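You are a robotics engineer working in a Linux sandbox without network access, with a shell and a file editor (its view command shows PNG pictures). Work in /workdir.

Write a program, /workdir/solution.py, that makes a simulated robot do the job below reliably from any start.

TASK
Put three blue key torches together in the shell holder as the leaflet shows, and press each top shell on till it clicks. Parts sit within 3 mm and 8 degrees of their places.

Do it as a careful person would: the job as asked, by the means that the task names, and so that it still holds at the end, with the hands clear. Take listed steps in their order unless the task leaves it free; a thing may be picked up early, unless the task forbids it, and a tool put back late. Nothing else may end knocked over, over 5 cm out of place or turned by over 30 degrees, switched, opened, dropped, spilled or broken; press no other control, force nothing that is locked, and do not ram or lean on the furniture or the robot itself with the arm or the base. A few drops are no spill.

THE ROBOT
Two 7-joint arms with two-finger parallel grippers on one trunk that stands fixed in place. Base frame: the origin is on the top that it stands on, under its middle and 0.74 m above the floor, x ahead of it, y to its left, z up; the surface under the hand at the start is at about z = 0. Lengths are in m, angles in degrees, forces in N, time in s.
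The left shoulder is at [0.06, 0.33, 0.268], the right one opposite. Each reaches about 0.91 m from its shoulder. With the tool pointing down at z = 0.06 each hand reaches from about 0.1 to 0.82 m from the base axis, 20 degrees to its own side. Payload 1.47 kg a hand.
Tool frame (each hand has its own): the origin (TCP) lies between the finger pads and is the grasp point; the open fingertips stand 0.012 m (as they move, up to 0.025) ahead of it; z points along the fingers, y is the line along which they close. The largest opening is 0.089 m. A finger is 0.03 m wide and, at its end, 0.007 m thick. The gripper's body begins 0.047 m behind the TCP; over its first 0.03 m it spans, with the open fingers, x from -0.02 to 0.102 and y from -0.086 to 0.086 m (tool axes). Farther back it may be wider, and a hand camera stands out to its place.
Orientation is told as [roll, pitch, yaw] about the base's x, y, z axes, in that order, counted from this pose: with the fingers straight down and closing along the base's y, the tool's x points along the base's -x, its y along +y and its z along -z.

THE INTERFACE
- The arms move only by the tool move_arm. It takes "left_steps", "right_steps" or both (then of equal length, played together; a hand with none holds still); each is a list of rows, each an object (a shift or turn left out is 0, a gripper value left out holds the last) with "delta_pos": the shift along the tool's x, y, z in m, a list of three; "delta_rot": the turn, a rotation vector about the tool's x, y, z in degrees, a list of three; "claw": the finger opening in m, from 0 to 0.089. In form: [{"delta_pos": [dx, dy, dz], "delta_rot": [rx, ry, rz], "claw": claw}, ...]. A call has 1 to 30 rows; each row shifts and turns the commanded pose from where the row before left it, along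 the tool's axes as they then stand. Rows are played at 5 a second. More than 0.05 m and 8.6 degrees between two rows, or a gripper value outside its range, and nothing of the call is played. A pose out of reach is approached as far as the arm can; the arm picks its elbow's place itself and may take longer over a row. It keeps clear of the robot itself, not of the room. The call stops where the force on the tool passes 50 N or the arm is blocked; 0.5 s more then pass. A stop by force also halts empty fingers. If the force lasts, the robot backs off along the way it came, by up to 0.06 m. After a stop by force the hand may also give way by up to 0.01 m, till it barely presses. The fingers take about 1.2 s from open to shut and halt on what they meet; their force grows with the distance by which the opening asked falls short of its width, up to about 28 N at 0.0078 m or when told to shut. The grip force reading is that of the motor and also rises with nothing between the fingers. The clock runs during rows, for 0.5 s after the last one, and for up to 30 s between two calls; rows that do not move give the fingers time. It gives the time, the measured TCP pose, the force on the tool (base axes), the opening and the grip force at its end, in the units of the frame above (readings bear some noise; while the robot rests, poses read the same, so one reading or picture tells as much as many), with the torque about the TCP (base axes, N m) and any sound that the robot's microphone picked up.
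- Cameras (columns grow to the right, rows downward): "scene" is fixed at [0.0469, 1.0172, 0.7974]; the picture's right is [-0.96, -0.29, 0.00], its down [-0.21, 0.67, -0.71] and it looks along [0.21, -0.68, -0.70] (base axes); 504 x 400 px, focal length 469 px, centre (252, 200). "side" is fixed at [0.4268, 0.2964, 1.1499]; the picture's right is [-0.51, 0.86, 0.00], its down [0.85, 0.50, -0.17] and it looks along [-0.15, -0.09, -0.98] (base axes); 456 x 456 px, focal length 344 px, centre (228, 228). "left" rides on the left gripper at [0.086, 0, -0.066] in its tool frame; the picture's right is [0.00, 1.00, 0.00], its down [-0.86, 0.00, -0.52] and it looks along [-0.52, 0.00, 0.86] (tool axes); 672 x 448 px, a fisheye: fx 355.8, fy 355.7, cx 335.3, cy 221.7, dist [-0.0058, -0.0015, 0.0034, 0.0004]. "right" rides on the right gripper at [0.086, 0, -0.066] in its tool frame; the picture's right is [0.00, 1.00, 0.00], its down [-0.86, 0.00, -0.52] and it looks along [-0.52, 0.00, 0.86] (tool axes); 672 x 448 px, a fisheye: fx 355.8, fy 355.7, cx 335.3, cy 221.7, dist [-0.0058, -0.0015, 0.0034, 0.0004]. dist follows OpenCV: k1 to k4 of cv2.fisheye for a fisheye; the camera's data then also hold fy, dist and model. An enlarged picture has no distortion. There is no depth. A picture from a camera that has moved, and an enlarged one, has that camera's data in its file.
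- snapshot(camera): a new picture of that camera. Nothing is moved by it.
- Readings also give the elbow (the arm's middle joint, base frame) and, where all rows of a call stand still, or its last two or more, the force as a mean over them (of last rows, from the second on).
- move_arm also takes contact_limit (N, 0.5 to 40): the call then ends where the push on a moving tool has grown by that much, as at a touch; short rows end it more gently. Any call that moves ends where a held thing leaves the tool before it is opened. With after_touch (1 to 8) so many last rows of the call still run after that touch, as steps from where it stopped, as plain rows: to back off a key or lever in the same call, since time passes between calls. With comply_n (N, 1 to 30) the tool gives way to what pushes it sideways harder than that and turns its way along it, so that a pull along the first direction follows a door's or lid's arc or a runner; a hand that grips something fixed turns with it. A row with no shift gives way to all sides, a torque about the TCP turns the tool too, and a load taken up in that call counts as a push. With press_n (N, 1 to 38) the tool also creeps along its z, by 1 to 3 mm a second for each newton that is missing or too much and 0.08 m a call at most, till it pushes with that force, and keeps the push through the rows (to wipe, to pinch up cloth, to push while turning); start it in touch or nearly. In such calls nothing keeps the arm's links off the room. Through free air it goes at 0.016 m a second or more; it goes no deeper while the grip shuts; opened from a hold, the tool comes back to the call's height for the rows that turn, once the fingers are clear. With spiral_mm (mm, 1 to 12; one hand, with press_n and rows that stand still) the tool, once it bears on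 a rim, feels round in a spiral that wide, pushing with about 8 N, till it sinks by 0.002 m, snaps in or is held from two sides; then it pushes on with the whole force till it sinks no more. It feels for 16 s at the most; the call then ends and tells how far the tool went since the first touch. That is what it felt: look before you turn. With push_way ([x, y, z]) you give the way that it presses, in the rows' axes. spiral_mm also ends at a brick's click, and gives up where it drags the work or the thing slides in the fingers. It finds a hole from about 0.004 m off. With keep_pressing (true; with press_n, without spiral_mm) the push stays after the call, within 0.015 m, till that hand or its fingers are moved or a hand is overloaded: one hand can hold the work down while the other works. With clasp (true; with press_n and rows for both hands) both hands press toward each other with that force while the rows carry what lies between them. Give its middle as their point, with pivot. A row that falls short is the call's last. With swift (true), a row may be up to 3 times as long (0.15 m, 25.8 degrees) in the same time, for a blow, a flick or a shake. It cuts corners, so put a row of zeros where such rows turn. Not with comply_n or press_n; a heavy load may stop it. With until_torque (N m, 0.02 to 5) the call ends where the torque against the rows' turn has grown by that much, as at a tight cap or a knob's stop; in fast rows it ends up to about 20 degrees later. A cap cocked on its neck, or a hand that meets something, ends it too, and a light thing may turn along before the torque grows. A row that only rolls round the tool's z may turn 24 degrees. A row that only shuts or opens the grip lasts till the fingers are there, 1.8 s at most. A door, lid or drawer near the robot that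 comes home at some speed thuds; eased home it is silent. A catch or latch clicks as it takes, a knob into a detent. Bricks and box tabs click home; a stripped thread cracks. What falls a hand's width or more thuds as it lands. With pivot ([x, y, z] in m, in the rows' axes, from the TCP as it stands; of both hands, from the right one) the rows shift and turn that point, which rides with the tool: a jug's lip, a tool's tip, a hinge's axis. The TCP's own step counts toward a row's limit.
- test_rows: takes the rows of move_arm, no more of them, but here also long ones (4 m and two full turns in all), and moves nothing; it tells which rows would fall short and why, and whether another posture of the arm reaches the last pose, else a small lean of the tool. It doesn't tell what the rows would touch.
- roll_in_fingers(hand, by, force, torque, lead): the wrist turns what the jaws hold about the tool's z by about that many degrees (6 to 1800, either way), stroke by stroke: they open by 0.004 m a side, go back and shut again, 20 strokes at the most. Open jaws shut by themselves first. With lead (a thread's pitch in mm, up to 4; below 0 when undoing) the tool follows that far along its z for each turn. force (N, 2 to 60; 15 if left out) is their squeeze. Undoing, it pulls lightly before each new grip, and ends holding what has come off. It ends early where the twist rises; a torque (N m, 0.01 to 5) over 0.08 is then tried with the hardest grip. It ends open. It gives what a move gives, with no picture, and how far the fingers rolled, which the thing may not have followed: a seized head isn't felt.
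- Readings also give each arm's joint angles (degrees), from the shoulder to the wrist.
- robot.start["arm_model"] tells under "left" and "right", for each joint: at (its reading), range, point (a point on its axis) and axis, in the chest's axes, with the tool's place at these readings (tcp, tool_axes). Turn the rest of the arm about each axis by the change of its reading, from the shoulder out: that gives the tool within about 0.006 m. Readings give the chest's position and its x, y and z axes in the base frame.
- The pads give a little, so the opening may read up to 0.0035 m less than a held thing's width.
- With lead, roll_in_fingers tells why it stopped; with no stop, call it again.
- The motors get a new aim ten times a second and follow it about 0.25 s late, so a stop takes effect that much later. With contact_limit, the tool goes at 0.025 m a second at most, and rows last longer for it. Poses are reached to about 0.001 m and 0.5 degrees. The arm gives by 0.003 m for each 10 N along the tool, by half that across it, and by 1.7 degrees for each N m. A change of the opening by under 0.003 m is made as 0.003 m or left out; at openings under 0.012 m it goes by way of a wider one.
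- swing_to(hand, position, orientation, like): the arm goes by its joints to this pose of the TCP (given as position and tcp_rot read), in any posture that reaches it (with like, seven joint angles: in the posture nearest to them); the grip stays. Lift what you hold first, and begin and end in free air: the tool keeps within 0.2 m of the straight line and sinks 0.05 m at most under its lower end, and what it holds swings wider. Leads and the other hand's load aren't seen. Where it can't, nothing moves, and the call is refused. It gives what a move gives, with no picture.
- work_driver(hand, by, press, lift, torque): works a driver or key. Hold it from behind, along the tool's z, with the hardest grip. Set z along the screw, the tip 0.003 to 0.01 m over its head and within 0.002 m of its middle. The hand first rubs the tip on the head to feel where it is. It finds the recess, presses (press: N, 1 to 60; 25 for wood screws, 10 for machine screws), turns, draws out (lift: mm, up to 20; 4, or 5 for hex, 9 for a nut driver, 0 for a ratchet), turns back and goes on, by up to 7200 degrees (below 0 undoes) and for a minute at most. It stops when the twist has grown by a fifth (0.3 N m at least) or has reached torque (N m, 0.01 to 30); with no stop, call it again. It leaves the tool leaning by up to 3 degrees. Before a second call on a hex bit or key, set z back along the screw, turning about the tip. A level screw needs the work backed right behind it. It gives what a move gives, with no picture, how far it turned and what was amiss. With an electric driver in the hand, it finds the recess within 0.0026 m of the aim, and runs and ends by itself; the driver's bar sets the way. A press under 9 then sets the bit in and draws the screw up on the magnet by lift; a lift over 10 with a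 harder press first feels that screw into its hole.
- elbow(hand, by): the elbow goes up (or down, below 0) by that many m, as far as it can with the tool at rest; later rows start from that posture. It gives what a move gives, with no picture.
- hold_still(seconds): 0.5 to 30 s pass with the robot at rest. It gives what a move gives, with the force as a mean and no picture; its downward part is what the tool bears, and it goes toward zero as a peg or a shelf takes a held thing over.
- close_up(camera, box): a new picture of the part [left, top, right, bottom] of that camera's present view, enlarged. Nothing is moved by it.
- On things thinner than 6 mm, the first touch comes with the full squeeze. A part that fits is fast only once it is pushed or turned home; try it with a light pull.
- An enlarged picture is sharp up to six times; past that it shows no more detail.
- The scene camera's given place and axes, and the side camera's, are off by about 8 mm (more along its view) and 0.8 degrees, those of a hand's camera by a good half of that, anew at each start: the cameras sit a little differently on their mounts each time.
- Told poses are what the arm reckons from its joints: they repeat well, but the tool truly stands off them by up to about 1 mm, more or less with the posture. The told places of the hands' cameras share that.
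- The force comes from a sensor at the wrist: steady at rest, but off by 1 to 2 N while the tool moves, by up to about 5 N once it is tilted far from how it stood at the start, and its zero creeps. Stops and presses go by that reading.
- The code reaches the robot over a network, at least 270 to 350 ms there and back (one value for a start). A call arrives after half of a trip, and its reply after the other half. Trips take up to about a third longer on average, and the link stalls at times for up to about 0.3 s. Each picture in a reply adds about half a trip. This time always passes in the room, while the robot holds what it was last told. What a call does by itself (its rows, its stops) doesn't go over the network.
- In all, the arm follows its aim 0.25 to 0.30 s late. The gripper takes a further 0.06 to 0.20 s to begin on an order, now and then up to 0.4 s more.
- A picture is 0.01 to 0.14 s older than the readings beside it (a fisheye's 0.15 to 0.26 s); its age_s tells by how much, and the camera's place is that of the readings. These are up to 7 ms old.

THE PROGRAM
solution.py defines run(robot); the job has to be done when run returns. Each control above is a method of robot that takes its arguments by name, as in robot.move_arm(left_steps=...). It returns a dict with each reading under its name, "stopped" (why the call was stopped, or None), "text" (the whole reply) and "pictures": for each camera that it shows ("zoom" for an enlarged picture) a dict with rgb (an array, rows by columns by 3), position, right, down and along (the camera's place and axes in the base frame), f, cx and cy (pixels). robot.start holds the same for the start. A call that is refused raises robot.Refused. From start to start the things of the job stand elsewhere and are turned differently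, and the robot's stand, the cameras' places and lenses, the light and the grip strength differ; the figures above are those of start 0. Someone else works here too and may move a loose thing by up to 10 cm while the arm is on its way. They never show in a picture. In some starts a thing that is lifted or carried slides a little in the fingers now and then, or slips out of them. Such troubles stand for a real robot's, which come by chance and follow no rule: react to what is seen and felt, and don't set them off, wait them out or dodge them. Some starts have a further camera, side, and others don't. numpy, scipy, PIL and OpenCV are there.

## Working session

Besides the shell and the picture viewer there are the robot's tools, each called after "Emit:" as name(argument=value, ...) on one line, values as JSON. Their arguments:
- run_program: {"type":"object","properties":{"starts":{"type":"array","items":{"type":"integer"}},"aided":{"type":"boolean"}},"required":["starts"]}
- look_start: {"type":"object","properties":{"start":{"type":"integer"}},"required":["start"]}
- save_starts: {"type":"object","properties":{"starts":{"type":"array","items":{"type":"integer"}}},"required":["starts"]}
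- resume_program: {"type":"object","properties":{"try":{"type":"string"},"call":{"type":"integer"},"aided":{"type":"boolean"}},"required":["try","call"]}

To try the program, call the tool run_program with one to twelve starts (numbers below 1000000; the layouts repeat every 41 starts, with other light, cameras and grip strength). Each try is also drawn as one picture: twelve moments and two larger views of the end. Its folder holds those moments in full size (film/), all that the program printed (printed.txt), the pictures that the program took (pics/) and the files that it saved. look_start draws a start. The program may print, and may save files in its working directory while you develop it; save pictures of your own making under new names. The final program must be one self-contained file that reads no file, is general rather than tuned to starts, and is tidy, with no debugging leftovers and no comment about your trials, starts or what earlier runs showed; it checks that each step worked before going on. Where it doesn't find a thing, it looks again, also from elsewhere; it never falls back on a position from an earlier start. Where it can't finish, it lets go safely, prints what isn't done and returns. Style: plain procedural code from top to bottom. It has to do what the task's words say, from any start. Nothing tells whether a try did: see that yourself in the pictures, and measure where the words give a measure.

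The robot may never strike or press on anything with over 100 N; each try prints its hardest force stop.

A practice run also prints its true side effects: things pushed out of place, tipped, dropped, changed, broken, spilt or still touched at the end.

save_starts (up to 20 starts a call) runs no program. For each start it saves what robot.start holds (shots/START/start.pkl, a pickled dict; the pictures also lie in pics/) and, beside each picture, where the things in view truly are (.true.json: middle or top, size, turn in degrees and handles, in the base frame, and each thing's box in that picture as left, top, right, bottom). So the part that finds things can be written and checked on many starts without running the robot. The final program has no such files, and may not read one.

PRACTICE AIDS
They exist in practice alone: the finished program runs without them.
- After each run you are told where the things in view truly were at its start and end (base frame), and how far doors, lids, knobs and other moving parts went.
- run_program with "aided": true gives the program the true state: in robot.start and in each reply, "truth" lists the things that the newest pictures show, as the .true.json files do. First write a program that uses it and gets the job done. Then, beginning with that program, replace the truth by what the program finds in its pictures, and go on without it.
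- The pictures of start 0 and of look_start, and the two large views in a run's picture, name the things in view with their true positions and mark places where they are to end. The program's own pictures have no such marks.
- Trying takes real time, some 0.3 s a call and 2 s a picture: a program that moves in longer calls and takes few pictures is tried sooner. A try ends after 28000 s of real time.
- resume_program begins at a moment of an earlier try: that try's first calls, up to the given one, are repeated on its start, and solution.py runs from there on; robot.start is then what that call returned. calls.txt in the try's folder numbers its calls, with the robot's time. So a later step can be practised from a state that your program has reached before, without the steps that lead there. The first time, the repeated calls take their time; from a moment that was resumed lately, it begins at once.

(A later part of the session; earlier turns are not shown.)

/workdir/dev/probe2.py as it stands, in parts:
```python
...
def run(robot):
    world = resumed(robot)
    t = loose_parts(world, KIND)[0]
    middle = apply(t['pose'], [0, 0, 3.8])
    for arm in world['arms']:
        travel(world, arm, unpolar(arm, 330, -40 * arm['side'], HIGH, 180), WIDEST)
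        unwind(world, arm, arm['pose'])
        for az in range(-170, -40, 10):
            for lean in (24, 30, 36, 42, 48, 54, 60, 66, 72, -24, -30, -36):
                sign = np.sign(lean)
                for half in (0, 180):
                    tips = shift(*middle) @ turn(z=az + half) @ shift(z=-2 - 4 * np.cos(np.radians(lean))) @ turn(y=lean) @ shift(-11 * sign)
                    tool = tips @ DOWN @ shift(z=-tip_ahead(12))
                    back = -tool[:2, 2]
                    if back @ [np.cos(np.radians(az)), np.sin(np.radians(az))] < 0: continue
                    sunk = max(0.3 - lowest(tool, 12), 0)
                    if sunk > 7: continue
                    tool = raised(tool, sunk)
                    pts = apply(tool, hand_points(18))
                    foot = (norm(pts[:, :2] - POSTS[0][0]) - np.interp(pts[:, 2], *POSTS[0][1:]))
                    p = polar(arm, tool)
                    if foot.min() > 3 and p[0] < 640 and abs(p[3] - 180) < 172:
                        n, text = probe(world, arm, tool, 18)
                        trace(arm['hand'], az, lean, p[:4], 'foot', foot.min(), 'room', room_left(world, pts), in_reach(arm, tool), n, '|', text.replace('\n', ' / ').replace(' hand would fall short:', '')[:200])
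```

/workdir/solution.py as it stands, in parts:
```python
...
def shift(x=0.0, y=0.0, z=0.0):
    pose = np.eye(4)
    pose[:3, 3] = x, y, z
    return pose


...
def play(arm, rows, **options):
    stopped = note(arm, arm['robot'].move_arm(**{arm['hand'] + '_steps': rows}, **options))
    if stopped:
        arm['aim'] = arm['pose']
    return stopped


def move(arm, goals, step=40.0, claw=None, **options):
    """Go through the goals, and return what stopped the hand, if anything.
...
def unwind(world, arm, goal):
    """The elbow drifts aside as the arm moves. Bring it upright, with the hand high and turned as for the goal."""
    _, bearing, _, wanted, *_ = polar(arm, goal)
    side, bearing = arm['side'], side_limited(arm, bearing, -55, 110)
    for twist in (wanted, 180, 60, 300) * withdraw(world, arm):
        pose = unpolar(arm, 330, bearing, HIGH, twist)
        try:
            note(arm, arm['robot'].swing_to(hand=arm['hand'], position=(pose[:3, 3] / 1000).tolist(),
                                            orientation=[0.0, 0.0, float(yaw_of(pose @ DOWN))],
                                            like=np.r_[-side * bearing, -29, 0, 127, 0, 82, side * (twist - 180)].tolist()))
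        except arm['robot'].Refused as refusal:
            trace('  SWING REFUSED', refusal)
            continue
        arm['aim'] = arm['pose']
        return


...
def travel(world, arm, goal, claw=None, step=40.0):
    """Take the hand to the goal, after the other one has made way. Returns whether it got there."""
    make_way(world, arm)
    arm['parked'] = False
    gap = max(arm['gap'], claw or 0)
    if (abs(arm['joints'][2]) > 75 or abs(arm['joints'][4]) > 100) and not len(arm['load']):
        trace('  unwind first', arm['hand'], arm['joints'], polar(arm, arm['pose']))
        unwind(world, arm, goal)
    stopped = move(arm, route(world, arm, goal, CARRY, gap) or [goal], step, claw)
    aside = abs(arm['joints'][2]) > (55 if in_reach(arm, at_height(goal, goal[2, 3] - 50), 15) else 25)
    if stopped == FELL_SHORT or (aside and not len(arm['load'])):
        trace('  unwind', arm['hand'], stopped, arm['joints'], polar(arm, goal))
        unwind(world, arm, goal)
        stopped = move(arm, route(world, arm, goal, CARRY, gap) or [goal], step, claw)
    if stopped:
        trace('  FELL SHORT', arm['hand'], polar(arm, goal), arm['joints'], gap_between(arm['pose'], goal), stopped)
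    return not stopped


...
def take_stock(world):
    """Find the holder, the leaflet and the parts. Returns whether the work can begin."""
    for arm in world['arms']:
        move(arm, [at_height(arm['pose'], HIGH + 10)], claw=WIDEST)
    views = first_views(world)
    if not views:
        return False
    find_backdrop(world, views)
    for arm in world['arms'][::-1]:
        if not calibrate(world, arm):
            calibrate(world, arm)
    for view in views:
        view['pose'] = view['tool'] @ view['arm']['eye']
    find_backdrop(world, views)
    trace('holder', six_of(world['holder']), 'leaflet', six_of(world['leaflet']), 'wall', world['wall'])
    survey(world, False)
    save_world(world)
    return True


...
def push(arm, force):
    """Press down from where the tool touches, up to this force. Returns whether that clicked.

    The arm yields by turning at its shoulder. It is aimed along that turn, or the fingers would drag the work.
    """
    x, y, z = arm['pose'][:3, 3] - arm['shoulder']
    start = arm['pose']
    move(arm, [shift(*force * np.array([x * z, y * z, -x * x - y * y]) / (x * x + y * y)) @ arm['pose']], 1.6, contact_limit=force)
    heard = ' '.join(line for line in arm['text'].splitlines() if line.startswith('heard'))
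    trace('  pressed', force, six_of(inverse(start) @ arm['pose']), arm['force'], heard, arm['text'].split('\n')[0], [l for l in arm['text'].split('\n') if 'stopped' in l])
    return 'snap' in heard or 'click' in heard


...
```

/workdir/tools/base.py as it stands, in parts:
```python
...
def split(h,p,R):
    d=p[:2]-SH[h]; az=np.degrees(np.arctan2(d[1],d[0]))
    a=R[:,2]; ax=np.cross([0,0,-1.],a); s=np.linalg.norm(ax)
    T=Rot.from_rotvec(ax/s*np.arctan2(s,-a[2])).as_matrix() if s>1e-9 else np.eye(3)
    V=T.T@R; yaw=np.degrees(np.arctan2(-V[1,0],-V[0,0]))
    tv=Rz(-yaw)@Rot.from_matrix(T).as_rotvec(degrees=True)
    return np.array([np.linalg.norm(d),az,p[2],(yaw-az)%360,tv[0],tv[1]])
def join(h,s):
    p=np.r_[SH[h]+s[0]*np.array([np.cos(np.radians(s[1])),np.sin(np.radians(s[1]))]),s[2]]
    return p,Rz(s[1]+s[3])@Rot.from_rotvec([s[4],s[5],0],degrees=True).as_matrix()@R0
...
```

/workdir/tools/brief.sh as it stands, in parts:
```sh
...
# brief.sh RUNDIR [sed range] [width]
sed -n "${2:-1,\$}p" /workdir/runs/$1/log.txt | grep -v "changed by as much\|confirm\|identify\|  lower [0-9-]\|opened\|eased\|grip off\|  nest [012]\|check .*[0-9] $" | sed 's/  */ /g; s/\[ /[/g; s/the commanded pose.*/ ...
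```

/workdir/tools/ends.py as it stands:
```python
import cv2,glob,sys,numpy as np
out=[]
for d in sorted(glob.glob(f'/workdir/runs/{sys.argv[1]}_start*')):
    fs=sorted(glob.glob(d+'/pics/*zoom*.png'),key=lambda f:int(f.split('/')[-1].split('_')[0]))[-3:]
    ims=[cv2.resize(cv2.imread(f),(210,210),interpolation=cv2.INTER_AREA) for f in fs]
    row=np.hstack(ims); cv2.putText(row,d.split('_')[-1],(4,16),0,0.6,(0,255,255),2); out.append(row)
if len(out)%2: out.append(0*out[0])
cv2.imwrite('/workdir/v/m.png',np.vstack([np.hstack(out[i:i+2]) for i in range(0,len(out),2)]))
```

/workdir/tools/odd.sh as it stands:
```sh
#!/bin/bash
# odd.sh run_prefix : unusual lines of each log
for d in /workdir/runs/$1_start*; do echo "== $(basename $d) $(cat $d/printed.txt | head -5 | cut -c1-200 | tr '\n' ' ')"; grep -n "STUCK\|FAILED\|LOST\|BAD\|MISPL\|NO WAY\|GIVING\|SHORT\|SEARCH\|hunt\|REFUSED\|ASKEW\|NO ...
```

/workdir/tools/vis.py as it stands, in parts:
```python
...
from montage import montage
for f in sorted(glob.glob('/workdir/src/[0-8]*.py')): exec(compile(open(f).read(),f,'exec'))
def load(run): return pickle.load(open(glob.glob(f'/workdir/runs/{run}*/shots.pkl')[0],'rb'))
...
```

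```bash
cd /workdir; tools/odd.sh 091 10 | cut -c1-120; for d in runs/091_*; do echo $d $(grep -c "pressed.*\(snap\|click\)" $d/log.txt); done; python tools/ends.py 091
```

```text
== 091_start137 
435: FELL SHORT right [401.56 39.13 72.78 140.88 0.08 -0.02] [53.1, 9.3, -1.3, 134.2, 0.9, 36.4, 25.9] ((102.13337346371
436: LOST top shell [345.9 20.67 33.8 0.2 -0.17 25.32] 35.9 time: 1240.0 ng left the tool; the commanded pose is now the
444:hunt top shell [316.16 52.34 18. ] 20 [(0.75), (0.75), (0.17), (0.15), (0.09)] [321.78 64.75 8.67 17.19 -15.08 71.7 
463: check swivel ring [-2.02 0.24 -1.67 0.28 1.83 0.13] 0.41 BAD
== 091_start138 
133: SPIRAL [-3.76 -0.16 -1.2 ] [-0.72 0.89 5.73] ["left joints allow a turn about the tool's z of: [220.0, -170.0]", 't
== 091_start139 
158: SPIRAL [-0.02 0.09 -0.9 ] [-1.1 0.17 5.06] ["left joints allow a turn about the tool's z of: [190.0, -160.0]", 'the
192: STUCK
337: FELL SHORT left [427.99 -42.28 74.42 42.52 -0.01 0.07] [1.0, 13.9, 53.0, 134.8, -18.1, 38.2, -112.0] ((90.433653383
338: LOST swivel ring [321.86 -23.04 52.65 0.1 -0.16 0.51] 21.7 time: 928.3 ng left the tool; the commanded pose is now 
== 091_start140 
407: check swivel ring [-1.96 -0.24 -1.77 0.46 2.22 -0.16] 0.48 BAD
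== 091_start141 
147: SPIRAL [-2.94 0.38 -0.82] [-0.96 0.51 5.09] ["left joints allow a turn about the tool's z of: [270.0, -130.0]", 'th
364: check swivel ring [0.37 -0.63 0.55 0. 4.46 0.27] 0.42 BAD
== 091_start142 
98: FELL SHORT left [233.51 47.94 80.62 267.21 0. -23.83] [-30.1, -30.5, 6.6, 172.1, 34.3, 51.5, 48.1] ((82.760001666394
99: LOST bottom shell [276.94 338.1 48.39 -0.07 0.07 -82.14] 36.5 time: 330.7 ng left the tool; the commanded pose is no
107:hunt bottom shell [320.77 313.42 18. ] 20 [(0.86), (-0.01), (-0.08), (-0.03)] [318.56 316.05 24.04 -53.89 159.63 -26
145: FELL SHORT left [361.61 22.93 79.76 22.22 0. 23.92] [65.7, -31.4, -86.1, 157.3, -29.7, 18.3, -42.9] ((126.362469590
146: LOST cell module [432.46 349.96 49.46 -0.18 -0.61 131.68] 6.5 time: 480.0 ng left the tool; the commanded pose is n
267: check reflector [2.39 -0.01 2.88 -4.1 -3. 0.24] 0.57 BAD
284: STUCK
350: FELL SHORT left [367.33 -33.41 76.13 175.06 0.02 -0.06] [-16.1, 1.6, 7.3, 143.4, -1.7, 35.3, 116.7] ((277.290790697
351: LOST button [443.21 404.43 49.42 0.88 -0.65 124.25] 4.6 time: 1023.6 ng left the tool; the commanded pose is now th
393: check cell module [1.27 -1.25 -2.5 -0.04 -0.17 -0.58] 0.77 BAD
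== 091_start26 
188: SPIRAL [-0.39 -0.06 -1.11] [-2.13 0.71 5.36] ["left joints allow a turn about the tool's z of: [200.0, -140.0]", 't
417: STUCK
== 091_start27 
== 091_start28 
85: STUCK
115: LOST bottom shell [334.12 199.9 30.88 0.36 -0.17 0.23] 35.5 time: 350.9 ng left the tool; the commanded pose is now
123:hunt bottom shell [331.07 200.59 18. ] 20 [(0.51), (0.23), (0.24), (0.31), (0.21)] [335.3 196.7 10.37 -4.09 -0.17 0.
220: STUCK
392: check swivel ring [-1.56 0.3 -1.52 0.65 1.42 0.16] 0.42 BAD
430: check swivel ring [-0.95 0.38 -1.25 1.13 1. -0.57] 0.41 BAD
== 091_start29 
110: STUCK
160: GRIP FAILED
170: FELL SHORT right [422.76 84.56 301.19 180.39 -0. 31. ] [63.5, -11.6, 15.2, 125.4, 5.2, 40.3, -4.2] ((58.67490020689
173:hunt cell module [347.96 104.83 18. ] 20 [(0.29)] [366.94 91.46 20.43 79.96 -10.26 17.14]
179:hunt cell module [347.96 104.83 18. ] 20 [(0.26), (0.34), (0.18), (0.31), (0.16)] [359.18 86.7 35.68 -24.14 81.32 -2
192: FELL SHORT right [670.98 65.56 80.53 159.55 0. -30.08] [62.7, -3.9, 25.0, 145.8, 45.9, 11.4, 124.0] ((170.608645229
193: LOST cell module [98.32 150.3 117.08 0.26 -0.08 -168.68] 23.8 time: 578.6 ng left the tool; the commanded pose is n
== 091_start30 
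78: STUCK
85: STUCK
runs/091_start137 3
runs/091_start138 3
runs/091_start139 3
runs/091_start140 3
runs/091_start141 3
runs/091_start142 3
runs/091_start26 3
runs/091_start27 3
runs/091_start28 3
runs/091_start29 3
runs/091_start30 3
```

View /workdir/v/m.png

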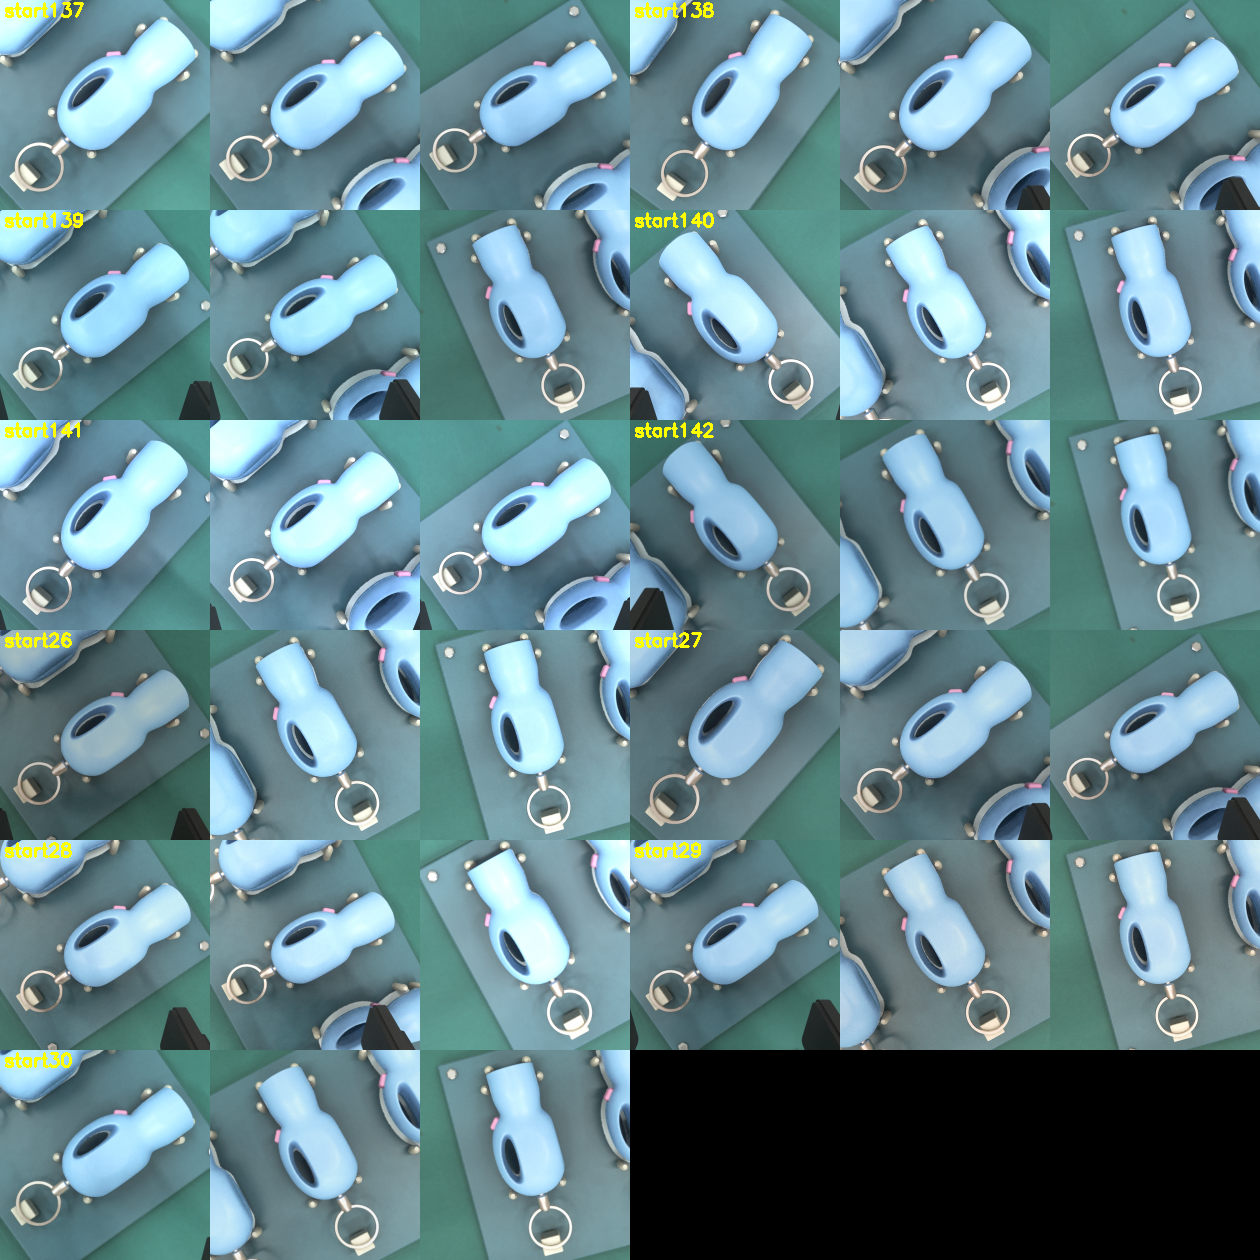

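```bash
cd /workdir; sed -n '150,200p' runs/091_start29/log.txt | grep -v "^  check\|nest \|opened" | sed 's/  */ /g; s/\[ /[/g; s/stopped in row/STOP/; s/the commanded pose.*//; s/hand would fall short/FS/; s/the arm would meet the robot.s body/BODY/g' | cut -c1-220; cat runs/091*/printed.txt
```

```text
=== saved at call 207 cpu 75.47
 asked right [377.65 73.79 25.66 209.62 0.12 58. ] 32 54.2 6.22 every row is in reach
cell module to 1 right price 6.22 relay
 unwind first right [68.1, 32.6, -156.1, 126.9, 12.7, 83.6, -12.8] [329.43 -79.68 330.7 179.58 0. 0. ]
[62] look cell module right [111.52 252.79 -0.73 0.16 -0.17 -167.07] moved [-0.15 -0.02 0.94 0.14 0. -0.43] [0.9, 0.9, 0.9, 0.47]
 lower 5 [3.25 -15.86 4.56] [-0.13 -0.06 -0.12] [0.1 -0.1 -0.1] 53.5
 lower -9 [1.95 -8.06 -2.24] [-0.12 -0.06 -0.06] [-0.3 0. 0.4] 54.1
 gripped 0.19 23.8 [-0.07 -0.19 -0.34] [-0.45 0.24 0.26]
 GRIP FAILED
=== saved at call 222 cpu 76.83
 asked right [456.38 75.75 29.54 37.2 -0.08 -35.98] 32 54.63 6.71 every row is in reach
cell module to 1 right price 6.71 relay
 unwind first right [98.1, 12.0, -24.3, 145.0, 136.6, 41.0, -156.0] [302.91 65.77 73.6 216.95 -0.25 57.8 ]
[63] look cell module right [109.68 242. -1.39 -2.03 0.04 28.11] moved [4.21 10.1 -0.68 0.5 2.69 -164.79] [0.15, 0.16, 0.24, 0.18]
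 >> None ['right hand out of reach, approached as far as the arm can: row 25 (row 25: the arm would meet the other arm; short by 0.007 m and 3.0 degrees)']
 unwind right fell short [74.7, -7.7, 6.7, 125.5, -8.7, 43.0, 25.0] [422.76 84.56 301.19 180.39 -0. 31. ]
 >> None ['right hand out of reach, approached as far as the arm can: row 8 (row 8: the arm would meet the other arm; short by 0.02 m and 3.0 degrees)']
 FELL SHORT right [422.76 84.56 301.19 180.39 -0. 31. ] [63.5, -11.6, 15.2, 125.4, 5.2, 40.3, -4.2] ((58.67490020689273), (7.39674976767992)) fell short
[64] [65] identify pale [347.96 104.83] [('cell', (0.21)), ('cell', (0.21)), ('cell', (0.2)), ('cell', (0.22)), ('cell', (0.19)), ('cell', (0.16)), ('cell', (0.2)), ('cell', (0.15)), ('cell', (0.15)), ('cell', (0.22)), (
[66] [67] [68] confirm [366.96 91.43 20.17 79.96 -10.26 17.14] 0.29 0.29 rise 0.26 turned 5.32
hunt cell module [347.96 104.83 18. ] 20 [(0.29)] [366.94 91.46 20.43 79.96 -10.26 17.14]
 confirm [359.21 88.71 23.85 -17.8 84.29 -19.38] 0.46 0.34 rise -8.65 turned 12.02
 confirm [359.33 86.55 34.21 -24.14 81.32 -26.37] 0.42 0.29 rise 1.47 turned 5.57
 confirm [358.45 85.99 38.15 -118.72 14.67 -121.07] 0.42 0.24 rise -0.3 turned 12.45
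 confirm [368.62 98.46 45.86 58.44 70.52 -81.85] 0.43 0.21 rise -8.14 turned 5.88
 confirm [361.47 83.56 44.14 -13.31 44.51 1.77] 0.4 0.11 rise 3.62 turned 9.7
hunt cell module [347.96 104.83 18. ] 20 [(0.26), (0.34), (0.18), (0.31), (0.16)] [359.18 86.7 35.68 -24.14 81.32 -26.37]
[69] [70] identify pale [348.23 76.89] [('cell', (0.36)), ('cell', (0.36)), ('cell', (0.2)), ('cell', (0.31)), ('cell', (0.19)), ('cell', (0.17)), ('cell', (0.35)), ('cell', (0.23)), ('cell', (0.19)), ('cell', (0.37)), (
[71] identify pale [45.39 229.74] [('cell', (0.8)), ('cell', (0.39)), ('cell', (0.32)), ('cell', (0.26)), ('cell', (0.23)), ('cell', (0.13)), ('cell', (0.28)), ('cell', (0.26)), ('cell', (0.24)), ('cell', (0.57)), ('cell
 found cell module [42.06 225.42 -1.35 0.22 -0.08 -162.79] -162.79 0.8
=== saved at call 243 cpu 116.32
 asked right [433.76 87.18 29.13 20.07 -0.15 -30. ] 32 54.2 5.12 every row is in reach
cell module to 1 right price 5.12 relay
 unwind right None [66.9, 16.9, 29.1, 136.4, 53.7, -1.4, 111.6] [403.55 85.63 76.01 21.62 -0.15 -30. ]
[72] look cell module right [42.69 225.45 -1.13 0.05 -0.38 -162.88] moved [-0.61 0.16 0.21 0.19 -0.15 -0.08] [0.89, 0.89, 0.89, 0.45]
 lower 5 [1.4 -6.11 4.84] [0.12 0.31 -0.16] [0.3 0.1 -0.4] 53.5
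 lower -9 [1.1 -2.41 -2.86] [0.02 0.31 -0.16] [0.2 -0.2 -0.2] 53.5
 gripped 0.65 38.0 [0.18 0.01 -0.27] [0.1 -0.41 0.94]
 >> STOP 5 (right hand): the held thing left the tool; 
 FELL SHORT right [670.98 65.56 80.53 159.55 0. -30.08] [62.7, -3.9, 25.0, 145.8, 45.9, 11.4, 124.0] ((170.6086452299867), (124.1574209132413)) STOP 5 (right hand): the held thing left the tool; 
 LOST cell module [98.32 150.3 117.08 0.26 -0.08 -168.68] 23.8 time: 578.6 ng left the tool; 
[73] [74] identify pale [26.68 129.73] [('cell', (0.38)), ('cell', (0.37)), ('cell', (0.25)), ('cell', (0.51)), ('cell', (0.51)), ('cell', (0.5)), ('cell', (0.72)), ('cell', (0.57)), ('cell', (0.49)), ('cell', (0.45)), (
 found cell module [20.81 135.81 6.51 -38.5 108.31 -113.74] -147.64 0.72
=== saved at call 263 cpu 120.21
 asked left [232.16 -108. 28.19 320.55 0.86 12. ] 17.85 29.9 10.17 every row is in reach
cell module to 1 left price 10.17 relay
[75] look cell module left [21.12 135.88 6.64 -38.97 109.05 -113. ] moved [-0.28 -0.16 0.11 -0.77 -0.21 -0.07] [0.67, 0.67, 0.67, 0.45]
```

```bash
cd /workdir; cat src/10_mesh.py src/20_fit.py; sed -n '1,66p;92,118p' src/15_models.py
```

```text
# ------------------------------------------------------------------ meshes


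def loft(rings, closed=True, caps=False):
    """A surface through rows of points, as vertices, triangles and wires."""
    rings = np.asarray(rings, float)
    index = np.arange(rings.size // 3).reshape(rings.shape[:2])
    a = index if closed else index[:, :-1]
    b = np.roll(index, -1, 1)[:, :a.shape[1]]
    faces = [np.stack([a[:-1], b[:-1], b[1:]], -1), np.stack([a[:-1], b[1:], a[1:]], -1)]
    if caps:
        faces += [np.stack([np.full(len(r) - 2, r[0]), r[1:-1], r[2:]], -1) for r in index[[0, -1]]]
    return rings.reshape(-1, 3), np.vstack([f.reshape(-1, 3) for f in faces]), np.zeros((0, 2), int)


def wire(line, z, closed=True):
    """A level line that shows as an edge and hides nothing."""
    a = np.arange(len(line) - (not closed))
    return np.c_[line, np.full(len(line), z)], np.zeros((0, 3), int), np.c_[a, (a + 1) % len(line)]


def moved(pose, piece):
    return (apply(pose, piece[0]),) + piece[1:]


def rectangle(x0, x1, y0, y1):
    return np.array([(x0, y0), (x1, y0), (x1, y1), (x0, y1)], float)


def circle(radius, count=24):
    angles = np.arange(count) * 2 * np.pi / count
    return radius * np.c_[np.cos(angles), np.sin(angles)]


def rounded(x0, x1, y0, y1, radius):
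    """The outline at this distance round a rectangle."""
    angles = np.radians(np.arange(16) // 4 * 90 + np.arange(16) % 4 * 30)
    return np.repeat(rectangle(x1, x0, y1, y0), 4, 0) + radius * np.c_[np.cos(angles), np.sin(angles)]


def grid(*ranges):
    """Points all over a box, at most 8 mm apart."""
    axes = [np.linspace(a, b, int(np.ceil((b - a) / 8)) + 1) for a, b in ranges]
    return np.stack(np.meshgrid(*axes), -1).reshape(-1, 3)


def prism(line, z0, z1):
    return loft([wire(line, z)[0] for z in (z0, z1)], caps=True)


def box(x0, x1, y0, y1, z0, z1):
    return prism(rectangle(x0, x1, y0, y1), z0, z1)


def lathe(profile, count=24, caps=True):
    """A body round the z axis, from (z, radius) pairs."""
    return loft([wire(circle(r, count), z)[0] for z, r in profile], caps=caps)


def mesh(pieces):
    """Join pieces, list each edge with the two vertices that face it, and strew a cloud of points over the edges."""
    starts = np.cumsum([0] + [len(p[0]) for p in pieces])
    points = np.vstack([p[0] for p in pieces])
    faces = np.vstack([p[1] + s for p, s in zip(pieces, starts)])
    facing = {tuple(w + s): [] for p, s in zip(pieces, starts) for w in p[2]}
    for face in faces:
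        for k in range(3):
            facing.setdefault(tuple(sorted(np.delete(face, k))), []).append(face[k])
    edges = np.array(list(facing))
    wings = np.array([w if len(w) == 2 else e for e, w in facing.items()])
    along = points[edges[:, 1]] - points[edges[:, 0]]
    n0, n1 = (np.cross(along, points[w] - points[edges[:, 0]]) for w in wings.T)
    sharp = -(n0 * n1).sum(1) <= np.cos(np.radians(50)) * norm(n0) * norm(n1)
    cloud = np.vstack([np.linspace(a, b, int(norm(b - a)) + 2) for a, b in points[edges]])
    cloud = cloud[np.unique(np.rint(cloud / [2, 2, 1]), axis=0, return_index=True)[1]]
    return dict(points=points, faces=faces, edges=edges, wings=wings, sharp=sharp, cloud=cloud)


def middle_of(model):
    return (model['points'].min(0) + model['points'].max(0)) / 2


def size_of(model):
    return norm(model['points'] - middle_of(model)).max()
# ------------------------------------------------------------------ fitting meshes to pictures


def pixels(view, points):
    """Where points of the camera's frame show in the picture."""
    x, y, z = np.moveaxis(points, -1, 0)
    if 'dist' not in view:
        z = np.maximum(z, 1.0)
        return np.stack([view['f'] * x / z, view['f'] * y / z], -1) + view['centre']
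    radius = np.hypot(x, y) + 1e-9
    angle = np.arctan2(radius, z)
    scale = view['f'] * angle * np.polyval(np.r_[view['dist'][::-1], 1], np.minimum(angle, 1.3) ** 2) / radius
    return np.stack([x * scale, y * scale], -1) + view['centre']


def cross2(a, b):
    return a[..., 0] * b[..., 1] - a[..., 1] * b[..., 0]


def hidden(points, triangles):
    """Which points lie behind one of the triangles; all in the camera's frame."""
    triangles = triangles[(triangles[..., 2] > 5).all(1)]
    spots = points[:, :2] / points[:, 2:]
    corners = triangles[..., :2] / triangles[..., 2:]
    inside = ((spots[:, None] >= corners.min(1)) & (spots[:, None] <= corners.max(1))).all(2)
    i, k = np.nonzero(inside)
    arms = corners[k] - spots[i, None]
    shares = cross2(np.roll(arms, -1, 1), np.roll(arms, -2, 1))
    shares /= shares.sum(1, keepdims=True) + 1e-15
    behind = (shares > -1e-6).all(1) & ((shares / triangles[k, :, 2]).sum(1) * (points[i, 2] - 0.6) > 1)
    return np.bincount(i[behind], minlength=len(points)) > 0


def in_picture(view, points):
    """Which points of the camera's frame lie within the picture."""
    spots = pixels(view, points)
    return ((spots > 4) & (spots < view['size'] - 5)).all(-1) & (points[..., 2] > 20)


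def share_in_sight(view, points):
    seen = apply(inverse(view['pose']), points)
    seen = seen[in_picture(view, seen)]
    return np.sum(~hidden(seen, view['screens'])) / len(points)


def edge_samples(model, pose, view, count):
    """Points along the model's edges that the camera sees, and the edges' normals in the picture.

    pose is the model's place in the camera's frame.
    """
    points = apply(pose, model['points'])
    spots = pixels(view, points)
    a, b = model['edges'].T
    along = spots[b] - spots[a]
    sides = [cross2(along, spots[w] - spots[a]) for w in model['wings'].T]
    length = np.cumsum(norm(along) * (model['sharp'] | (sides[0] * sides[1] > 0)))
    at = (np.arange(count) + 0.5) * length[-1] / count
    k = np.searchsorted(length, at)
    share = ((length[k] - at) / norm(along[k]))[:, None]
    seen = points[a[k]] * share + points[b[k]] * (1 - share)
    good = in_picture(view, seen)
    good[good] = ~hidden(seen[good], np.vstack([points[model['faces']], view['screens']]))
    normals = along[k, ::-1] * [1, -1] / norm(along[k])[:, None]
    return apply(inverse(pose), seen[good]), normals[good]


def lookup(image, spots):
    """The image's values at fractional pixels; spots has three or more axes."""
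    flat = spots.reshape(spots.shape[0], -1, 2).astype(np.float32)
    values = cv2.remap(image, flat, None, cv2.INTER_LINEAR, borderMode=cv2.BORDER_REPLICATE)
    return values.reshape(spots.shape[:-1] + image.shape[2:])


def edge_strength(view, slope):
    """From 0 to 1, how surely this change of colour per pixel is an edge."""
    return slope ** 2 / (slope ** 2 + view['faint'] ** 2)


def edge_offers(view, spots, normals, reach):
    """The strongest edges along each normal: how many pixels away, and how sure."""
    steps = np.arange(-reach - 2, reach + 3)
    beside = np.arange(-4, 5, 2)[:, None] * (normals[:, None, ::-1] * [1, -1])
    lines = spots[:, None, None] + steps[:, None, None] * normals[:, None, None] + beside[:, None]
    colours = lookup(view['image'], lines).mean(2)
    slope = norm(colours[:, 2:] - colours[:, :-2]) / 2
    left, middle, right = slope[:, :-2], slope[:, 1:-1], slope[:, 2:]
    peaks = np.where((middle > left) & (middle >= right), middle, 0)
    places = steps[2:-2] + np.clip(0.5 * (left - right) / np.minimum(left + right - 2 * middle, -1e-6), -1, 1)
    best = np.argsort(-peaks, 1)[:, :4]
    return np.take_along_axis(places, best, 1), edge_strength(view, np.take_along_axis(peaks, best, 1))


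def fit(model, views, place, values, leeway, spreads=(1.0, 0.4, 0.15), count=900):
    """Change the values till the model's edges lie on the pictures' edges.

    place(values, view) is the model's pose in that camera's frame. leeway is how far each
    value may stray from 0, and spreads how far off the edges may lie in each round.
    Returns the values and the share of the edges that was found.
    """
    values = np.array(values, float)
    found = 0.0
    finest = 0.8 * norm(apply(place(values, views[0]), middle_of(model))) / views[0]['f']
    for spread in np.maximum(spreads, finest):
        sets = []
        for view in views:
            pose = place(values, view)
            points, normals = edge_samples(model, pose, view, count)
            if len(points) < 20:
                continue
            seen = apply(pose, points)
            grain = np.median(seen[:, 2]) / view['f']
            spots = pixels(view, seen)
            places, sure = edge_offers(view, spots, normals, int(2.5 * spread / grain) + 2)
            sets.append((view, points, normals * grain, spots, places * grain, sure))
        if not sets:
            return values, 0.0
        places, sure = (np.vstack([s[k] for s in sets]) for k in (4, 5))

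        def offsets(v):
            return np.concatenate([((pixels(view, apply(place(v, view), points)) - spots) * normals).sum(1)
                                   for view, points, normals, spots, _, _ in sets])

        start = values.copy()
        base = offsets(start)
        slopes = np.stack([(offsets(start + d) - base) / 0.01 for d in 0.01 * np.eye(len(start))], 1)
        for width in np.geomspace(spread, max(0.45 * spread, 0.1), 12):
            misses = places - (slopes @ (values - start))[:, None]
            votes = sure * np.exp(-0.5 * (misses / width) ** 2)
            found = votes.max(1).mean()
            votes /= votes.sum(1, keepdims=True) + 0.25
            trust = 60 * len(sets) / len(votes) / (0.03 + 0.5 * width) ** 2
            normal = trust * (slopes.T * votes.sum(1)) @ slopes + np.diag(1 / np.square(leeway))
            values += np.linalg.solve(normal, trust * slopes.T @ (votes * misses).sum(1) - values / np.square(leeway))
    return values, found


def refine(model, views, pose, leeway, spreads=(1.0, 0.4, 0.15), axes=None, count=900):
    """The pose near this one that fits best, and the share of the edges found.

    leeway is along and about the axes, which are level and follow the model's x unless given.
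    """
    frame = turn(z=yaw_of(pose)) if axes is None else axes.copy()
    frame[:3, 3] = apply(pose, middle_of(model))
    rest = inverse(frame) @ pose
    values, found = fit(model, views, lambda v, view: inverse(view['pose']) @ frame @ pose_from(v) @ rest,
                        np.zeros(6), np.array(leeway, float), spreads, count)
    return frame @ pose_from(values) @ rest, found


def best_fit(model, views, guesses, leeway, axes=None):
    """The best of the fits that begin at these guesses; of two alike, the one nearer to the first guess."""
    def merit(result):
        return result[1] - 0.005 * sum(gap_between(guesses[0], result[0]))

    rough = [refine(model, views, guess, leeway, (1.5, 0.8, 0.4, 0.25), axes, 250) for guess in guesses]
    rough = sorted(rough, key=merit)[-3:]
    return max((refine(model, views, pose, leeway, (0.6, 0.3, 0.15), axes) for pose, _ in rough), key=merit)


def overhead(view, middle, half, grain):
    """The same picture as a camera at its place would take it straight down.

    It shows a square round the middle, with grain mm to a pixel at the middle's height.
    """
    place = view['pose'][:3, 3]
    steps = np.arange(-half, half + grain / 2, grain)
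    ground = middle + np.stack(np.broadcast_arrays(steps, -steps[:, None], 0.0), -1)
    seen = apply(inverse(view['pose']), ground)
    spots = pixels(view, seen)
    coarser = grain * view['f'] / norm(middle - place)
    image = cv2.GaussianBlur(view['image'], (0, 0), max(0.5 * coarser - 0.4, 0.01))
    free = np.ones(image.shape[:2], np.uint8)
    for triangle in view['screens']:
        cv2.fillConvexPoly(free, np.rint(pixels(view, triangle)).astype(np.int32), 0)
    shown = in_picture(view, seen) & (lookup(free, spots) > 0)
    pose = shift(*place) @ turn(x=180)
    return dict(f=(place[2] - middle[2]) / grain, centre=((place - ground[0, 0]) * [1, -1, 0])[:2] / grain,
                image=lookup(image, spots), faint=view['faint'] + 3, pose=pose, ground=ground, shown=shown,
                size=np.array(shown.shape), screens=apply(inverse(pose) @ view['pose'], view['screens']))


def search(model, view, guess, reach, swing, count=3):
    """The poses that match best among those within reach mm and swing degrees of the guess."""
    middle, size = apply(guess, middle_of(model)), size_of(model)
    grain = max(0.25 + size / 60, 0.8 * norm(middle - view['pose'][:3, 3]) / view['f'])
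    span = int(reach / grain) + 1
    top = overhead(view, middle, 1.4 * size + reach + 4 * grain, grain)
    slopes = np.stack([cv2.Sobel(top['image'], cv2.CV_32F, *d) / 8 for d in ((1, 0), (0, 1))], -1)
    whole = norm(norm(slopes)) + 1e-6
    maps = []
    for normal in circle(1, 24)[:12]:
        slope = norm(slopes @ normal)
        match = edge_strength(top, slope) * (slope / whole) ** 6 * top['shown']
        maps.append(np.pad(cv2.GaussianBlur(match, (0, 0), 0.8), span))
    windows = np.lib.stride_tricks.sliding_window_view(np.array(maps), (2 * span + 1,) * 2, (1, 2))
    turns = int(swing / np.degrees(2 * grain / size))
    poses = [shift(*middle) @ turn(z=yaw) @ shift(*-middle) @ guess
             for yaw in np.linspace(-swing, swing, 2 * turns + 3)]
    scores = np.zeros((len(poses),) + windows.shape[3:])
    for pose, score in zip(poses, scores):
        seen = inverse(top['pose']) @ pose
        points, normals = edge_samples(model, seen, top, 240)
        columns, rows = np.rint(pixels(top, apply(seen, points))).astype(int).T
        bins = np.rint(np.arctan2(normals[:, 1], normals[:, 0]) * 12 / np.pi).astype(int) % 12
        score += windows[bins, rows, columns].sum(0) / (len(bins) + 10)
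    peaks = np.flatnonzero(scores == ndimage.maximum_filter(scores, (7, 9, 9), mode='nearest'))
    best = np.unravel_index(peaks[np.argsort(-scores.flat[peaks])[:count]], scores.shape)
    return [shift((column - span) * grain, (span - row) * grain) @ poses[k] for k, row, column in zip(*best)]


def locate(model, view, guess, reach, swing, leeway, count=3):
    """Search, then fit: poses with the share of the edges found, the best first."""
    spreads = np.geomspace(0.4 + size_of(model) / 50, 0.2, 3)
    fits = [refine(model, [view], pose, leeway, spreads) for pose in search(model, view, guess, reach, swing, count)]
    return sorted(fits, key=lambda result: -result[1])


# ------------------------------------------------------------------ the parts, as measured in close pictures

RIM = 16.0
PLATE = 8.0
BOARD = 4.0
NEST_PITCH = 80.0
ON_TRAY = 12.7

# Sections of a shell: x, its two sides at the rim and its depth, before its side and back are cut flat.
SECTIONS = np.array([
    (-43.8, -1.0, 4.3, 2.6), (-43.4, -3.6, 6.8, 3.8), (-42.7, -6.2, 9.65, 5.65), (-41.5, -9.0, 12.4, 7.7),
    (-39.5, -12.1, 15.45, 9.9), (-37, -14.65, 18.05, 11.9), (-34, -16.95, 20.3, 13.6), (-31, -18.7, 21.95, 14.75),
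    (-28, -20.0, 23.2, 15.65), (-24, -21.2, 24.4, 16.45), (-19, -21.9, 25.2, 17.15), (-13, -22.2, 25.5, 17.45),
    (-7, -21.9, 25.25, 17.3), (-2, -21.15, 24.5, 16.7), (2, -20.1, 23.4, 15.8), (5, -18.8, 22.15, 15.0),
    (8, -17.15, 20.45, 13.9), (11, -15.0, 18.2, 13.2), (13, -14.05, 16.2, 13.5), (15, -14.1, 14.3, 13.65),
    (18, -14.6, 14.6, 14.4), (22, -15.5, 15.5, 15.3), (26, -16.3, 16.3, 16.1), (43.5, -16.35, 16.35, 16.15),
    (44.2, -15.75, 15.75, 15.8)])
FLAT_SIDE = -18.9
OUTLINE = np.vstack([SECTIONS[::-1, [0, 2]], SECTIONS[:, [0, 1]]])
OUTLINE[:, 1] = 0.55 * np.logaddexp(OUTLINE[:, 1] / 0.55, FLAT_SIDE / 0.55)
HOLE = circle(1) * [13.83, 4.18] + [-15.0, 14.0] - np.outer(2 * circle(1)[:, 0] ** 2 - 1, [0, 0.56])
NOTCH = shift(7.4, 15.26, 12.0) @ turn(z=-38.5)
ALONG_X = turn(y=90)


def inset(line, by):
    along = np.gradient(line, axis=0)
    return line + by * along[:, ::-1] * [-1, 1] / norm(along)[:, None]


def dome(sense):
    """A shell's outside; sense is 1 for the top shell and -1 for the bottom one."""
    x, low, high, depth = SECTIONS.T[:, :, None]
    power = np.interp(x, [8, 18], [0.9, 0.99])
    across, up = circle(1, 32)[:17].T
    y = (high + low + (high - low) * np.sign(across) * np.abs(across) ** power) / 2
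    y = 0.55 * np.logaddexp(y / 0.55, FLAT_SIDE / 0.55)
    z = -0.55 * np.logaddexp(-depth * np.abs(up) ** power / 0.55, -16.15 / 0.55)
    return loft(np.stack([x + 0 * y, y, RIM + sense * z], -1), closed=False)


def lip(x, sense):
    return moved(shift(z=RIM) @ ALONG_X, wire(circle(12.42)[:13, ::-1] * [-sense, 1], x, False))


def bottom_shell():
    inner, collar = inset(OUTLINE, 1.57), inset(HOLE, -1.57)
    inner[[1, -2], 0] = 42.6
    pieces = [dome(-1), lip(44.2, -1), lip(42.65, -1)]
    pieces += [wire(part, RIM, False) for part in (inner[1:6], inner[9:24], inner[26:-1])]
    pieces += [wire(HOLE, RIM), wire(collar, RIM)]
    pieces += [box(x - 1.55, x + 1.55, y, y + 2, 7, 13.05) for x in (-21.03, -3.11) for y in (-13.64, 2.93)]
    pieces += [box(-28.8, -26.84, -9.0, 0.95, 7, 13.05), box(11.77, 13.6, -4, 4, 7, 13.05),
               box(17.26, 19.33, -4.95, 4.95, 7, 14.1), box(-36.4, -34.6, -3, 6.3, 11.7, 15.6)]
    pieces += [box(19.7, 24.3, y, y + 2.94, 11, 14.1) for y in (-12.8, 9.86)]
    pieces += [moved(NOTCH, box(x, x + 3.45, -3.5, -1.65, 0, 3.5)) for x in (-6.45, 3.0)]
    post = lathe([(12, 2.73), (RIM, 2.73), (RIM, 1.07), (18.4, 1.07), (19.2, 0.5)], 10)
    return mesh(pieces + [moved(shift(x, y), post) for x, y in ((15.92, 9.35), (15.92, -9.35), (-34.43, -7.98))])


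def top_shell():
    return mesh([dome(1), lip(44.2, 1)])



def holder(nests):
    """The printed outlines on the plate, whose top is z = 0."""
    lines = inset(OUTLINE, 0.08), inset(HOLE, 0.15)
    return mesh([wire(line + [0, k * NEST_PITCH], 0) for k in nests for line in lines])


def finger():
    """A pad and its backing; the origin is at the middle of the tip, and y points away from the other finger."""
    return mesh([moved(turn(x=90), prism(rounded(-11.87, 11.87, -35.23, -3.57, 2.85), -2.09, 0.04)),
                 moved(turn(x=90), prism(rounded(-12.76, 12.76, -36.24, -2.69, 2.96), -7.08, -2.09))])


def leaflet():
    """The corners of the leaning card and of its foot; its front edge lies along y."""
    return np.array([(x, y, z) for y in (-212, 212) for x, z in ((0, 0), (150, 265), (190, 0))], float)


def holder_body():
    """Points on the plate, and on the pins and blocks that stand round the nests."""
    places = [(-39.5, 19), (-39.5, -15.8), (35.5, 19.3), (35.5, -19.3), (47.5, 13.3), (47.5, -13.3)]
    nest = np.vstack([prism(circle(3, 8) + place, 8, 16)[0] for place in places] + [BLOCK])
    return np.vstack([grid((-99, 62), (-129, 129), (0, 0))] + [nest + [0, k * NEST_PITCH, 0] for k in (-1, 0, 1)])


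# For each kind of part, in the leaflet's order: its mesh, its colours, its place in the torch, the directions
# that can point down as it rests (the usual one first), and the turns that leave its shape as it is.
```

```bash
cd /workdir; cat > tools/final.py <<'E'
"""Join src into solution.py without the tracing."""
import ast, glob, re, builtins
text = '\n\n'.join(open(f).read() for f in sorted(glob.glob('/workdir/src/[0-8]*.py')))
lines = text.split('\n')
for node in ast.walk(ast.parse(text)):
    if isinstance(node, ast.Expr) and isinstance(node.value, ast.Call) and getattr(node.value.func, 'id', '') in ('trace', 'save_world'):
        for k in range(node.lineno - 1, node.end_lineno): lines[k] = None
text = '\n'.join(l for l in lines if l is not None)
for a, b in [("    start = arm['pose']\n    move(arm, [shift(*force", "    move(arm, [shift(*force"),
             ("        except arm['robot'].Refused as refusal:\n            continue", "        except arm['robot'].Refused:\n            continue"),
             ("    if stopped:\n    return not stopped", "    return not stopped")]:
    assert text.count(a) == 1, a
    text = text.replace(a, b)
text = re.sub(r'\n{4,}', '\n\n\n', text).rstrip('\n') + '\n'
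tree = ast.parse(text)
open('/workdir/solution.py', 'w').write(text)
loads = {n.id for n in ast.walk(tree) if isinstance(n, ast.Name) and isinstance(n.ctx, ast.Load)}
top = [n.name for n in tree.body if isinstance(n, ast.FunctionDef)] + [t.id for n in tree.body if isinstance(n, ast.Assign) for t in n.targets if isinstance(t, ast.Name)]
top += [a.asname or a.name for n in tree.body if isinstance(n, (ast.Import, ast.ImportFrom)) for a in n.names]
print('unused globals', [n for n in top if n not in loads])
for f in tree.body:
    if isinstance(f, ast.FunctionDef):
        st = {n.id for n in ast.walk(f) if isinstance(n, ast.Name) and isinstance(n.ctx, ast.Store)} | {a.arg for n in ast.walk(f) if isinstance(n, ast.arguments) for a in n.args + [x for x in (n.vararg, n.kwarg) if x]}
        st |= {n.name for n in ast.walk(f) if isinstance(n, (ast.FunctionDef, ast.ExceptHandler)) and n is not f and n.name}
        ld = {n.id for n in ast.walk(f) if isinstance(n, ast.Name) and isinstance(n.ctx, ast.Load)}
        if st - ld - {'_'}: print('unused in', f.name, st - ld - {'_'})
        if ld - st - set(top) - set(dir(builtins)): print('undefined in', f.name, ld - st - set(top) - set(dir(builtins)))
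print(len(text.split('\n')), 'lines; longest', sorted(len(l) for l in text.split('\n'))[-8:])
E
python tools/final.py; grep -n "trace\|truth\|pickle\|open(" solution.py; awk 'length>128 {print FILENAME": "FNR": "$0}' solution.py
```

```text
unused globals ['run']
unused in search {'score'}
unused in find_holder {'count'}
1918 lines; longest [126, 127, 128, 129, 129, 131, 131, 139]
solution.py: 283: TRAY = np.vstack([grid((-31, 77), (-29, 29), (0, BOARD)), grid((-25, -19), (-5, 5), (8, 11.7)), grid((3, 20), (-6, 6), (8.5, 8.5)),
solution.py: 1439:     spots = np.stack(np.meshgrid(np.arange(130, 500, 20.0), np.arange(-400, 400, 20.0) + world['holder'][1, 3], [0]), -1).reshape(-1, 1, 3)
solution.py: 1698:     move(arm, [shift(*force * np.array([x * z, y * z, -x * x - y * y]) / (x * x + y * y)) @ arm['pose']], 1.6, contact_limit=force)
solution.py: 1827:     relays = [(thing, way) for thing in loose for way in ways_to_take(world, thing, other_grips(kind, thing['pose'], True))[:60]]
solution.py: 1848:     on_holder = [thing for thing in loose if floor_under(world, points_of(thing).mean(0)) == PLATE and thing.get('tries', 0) < 4]
```

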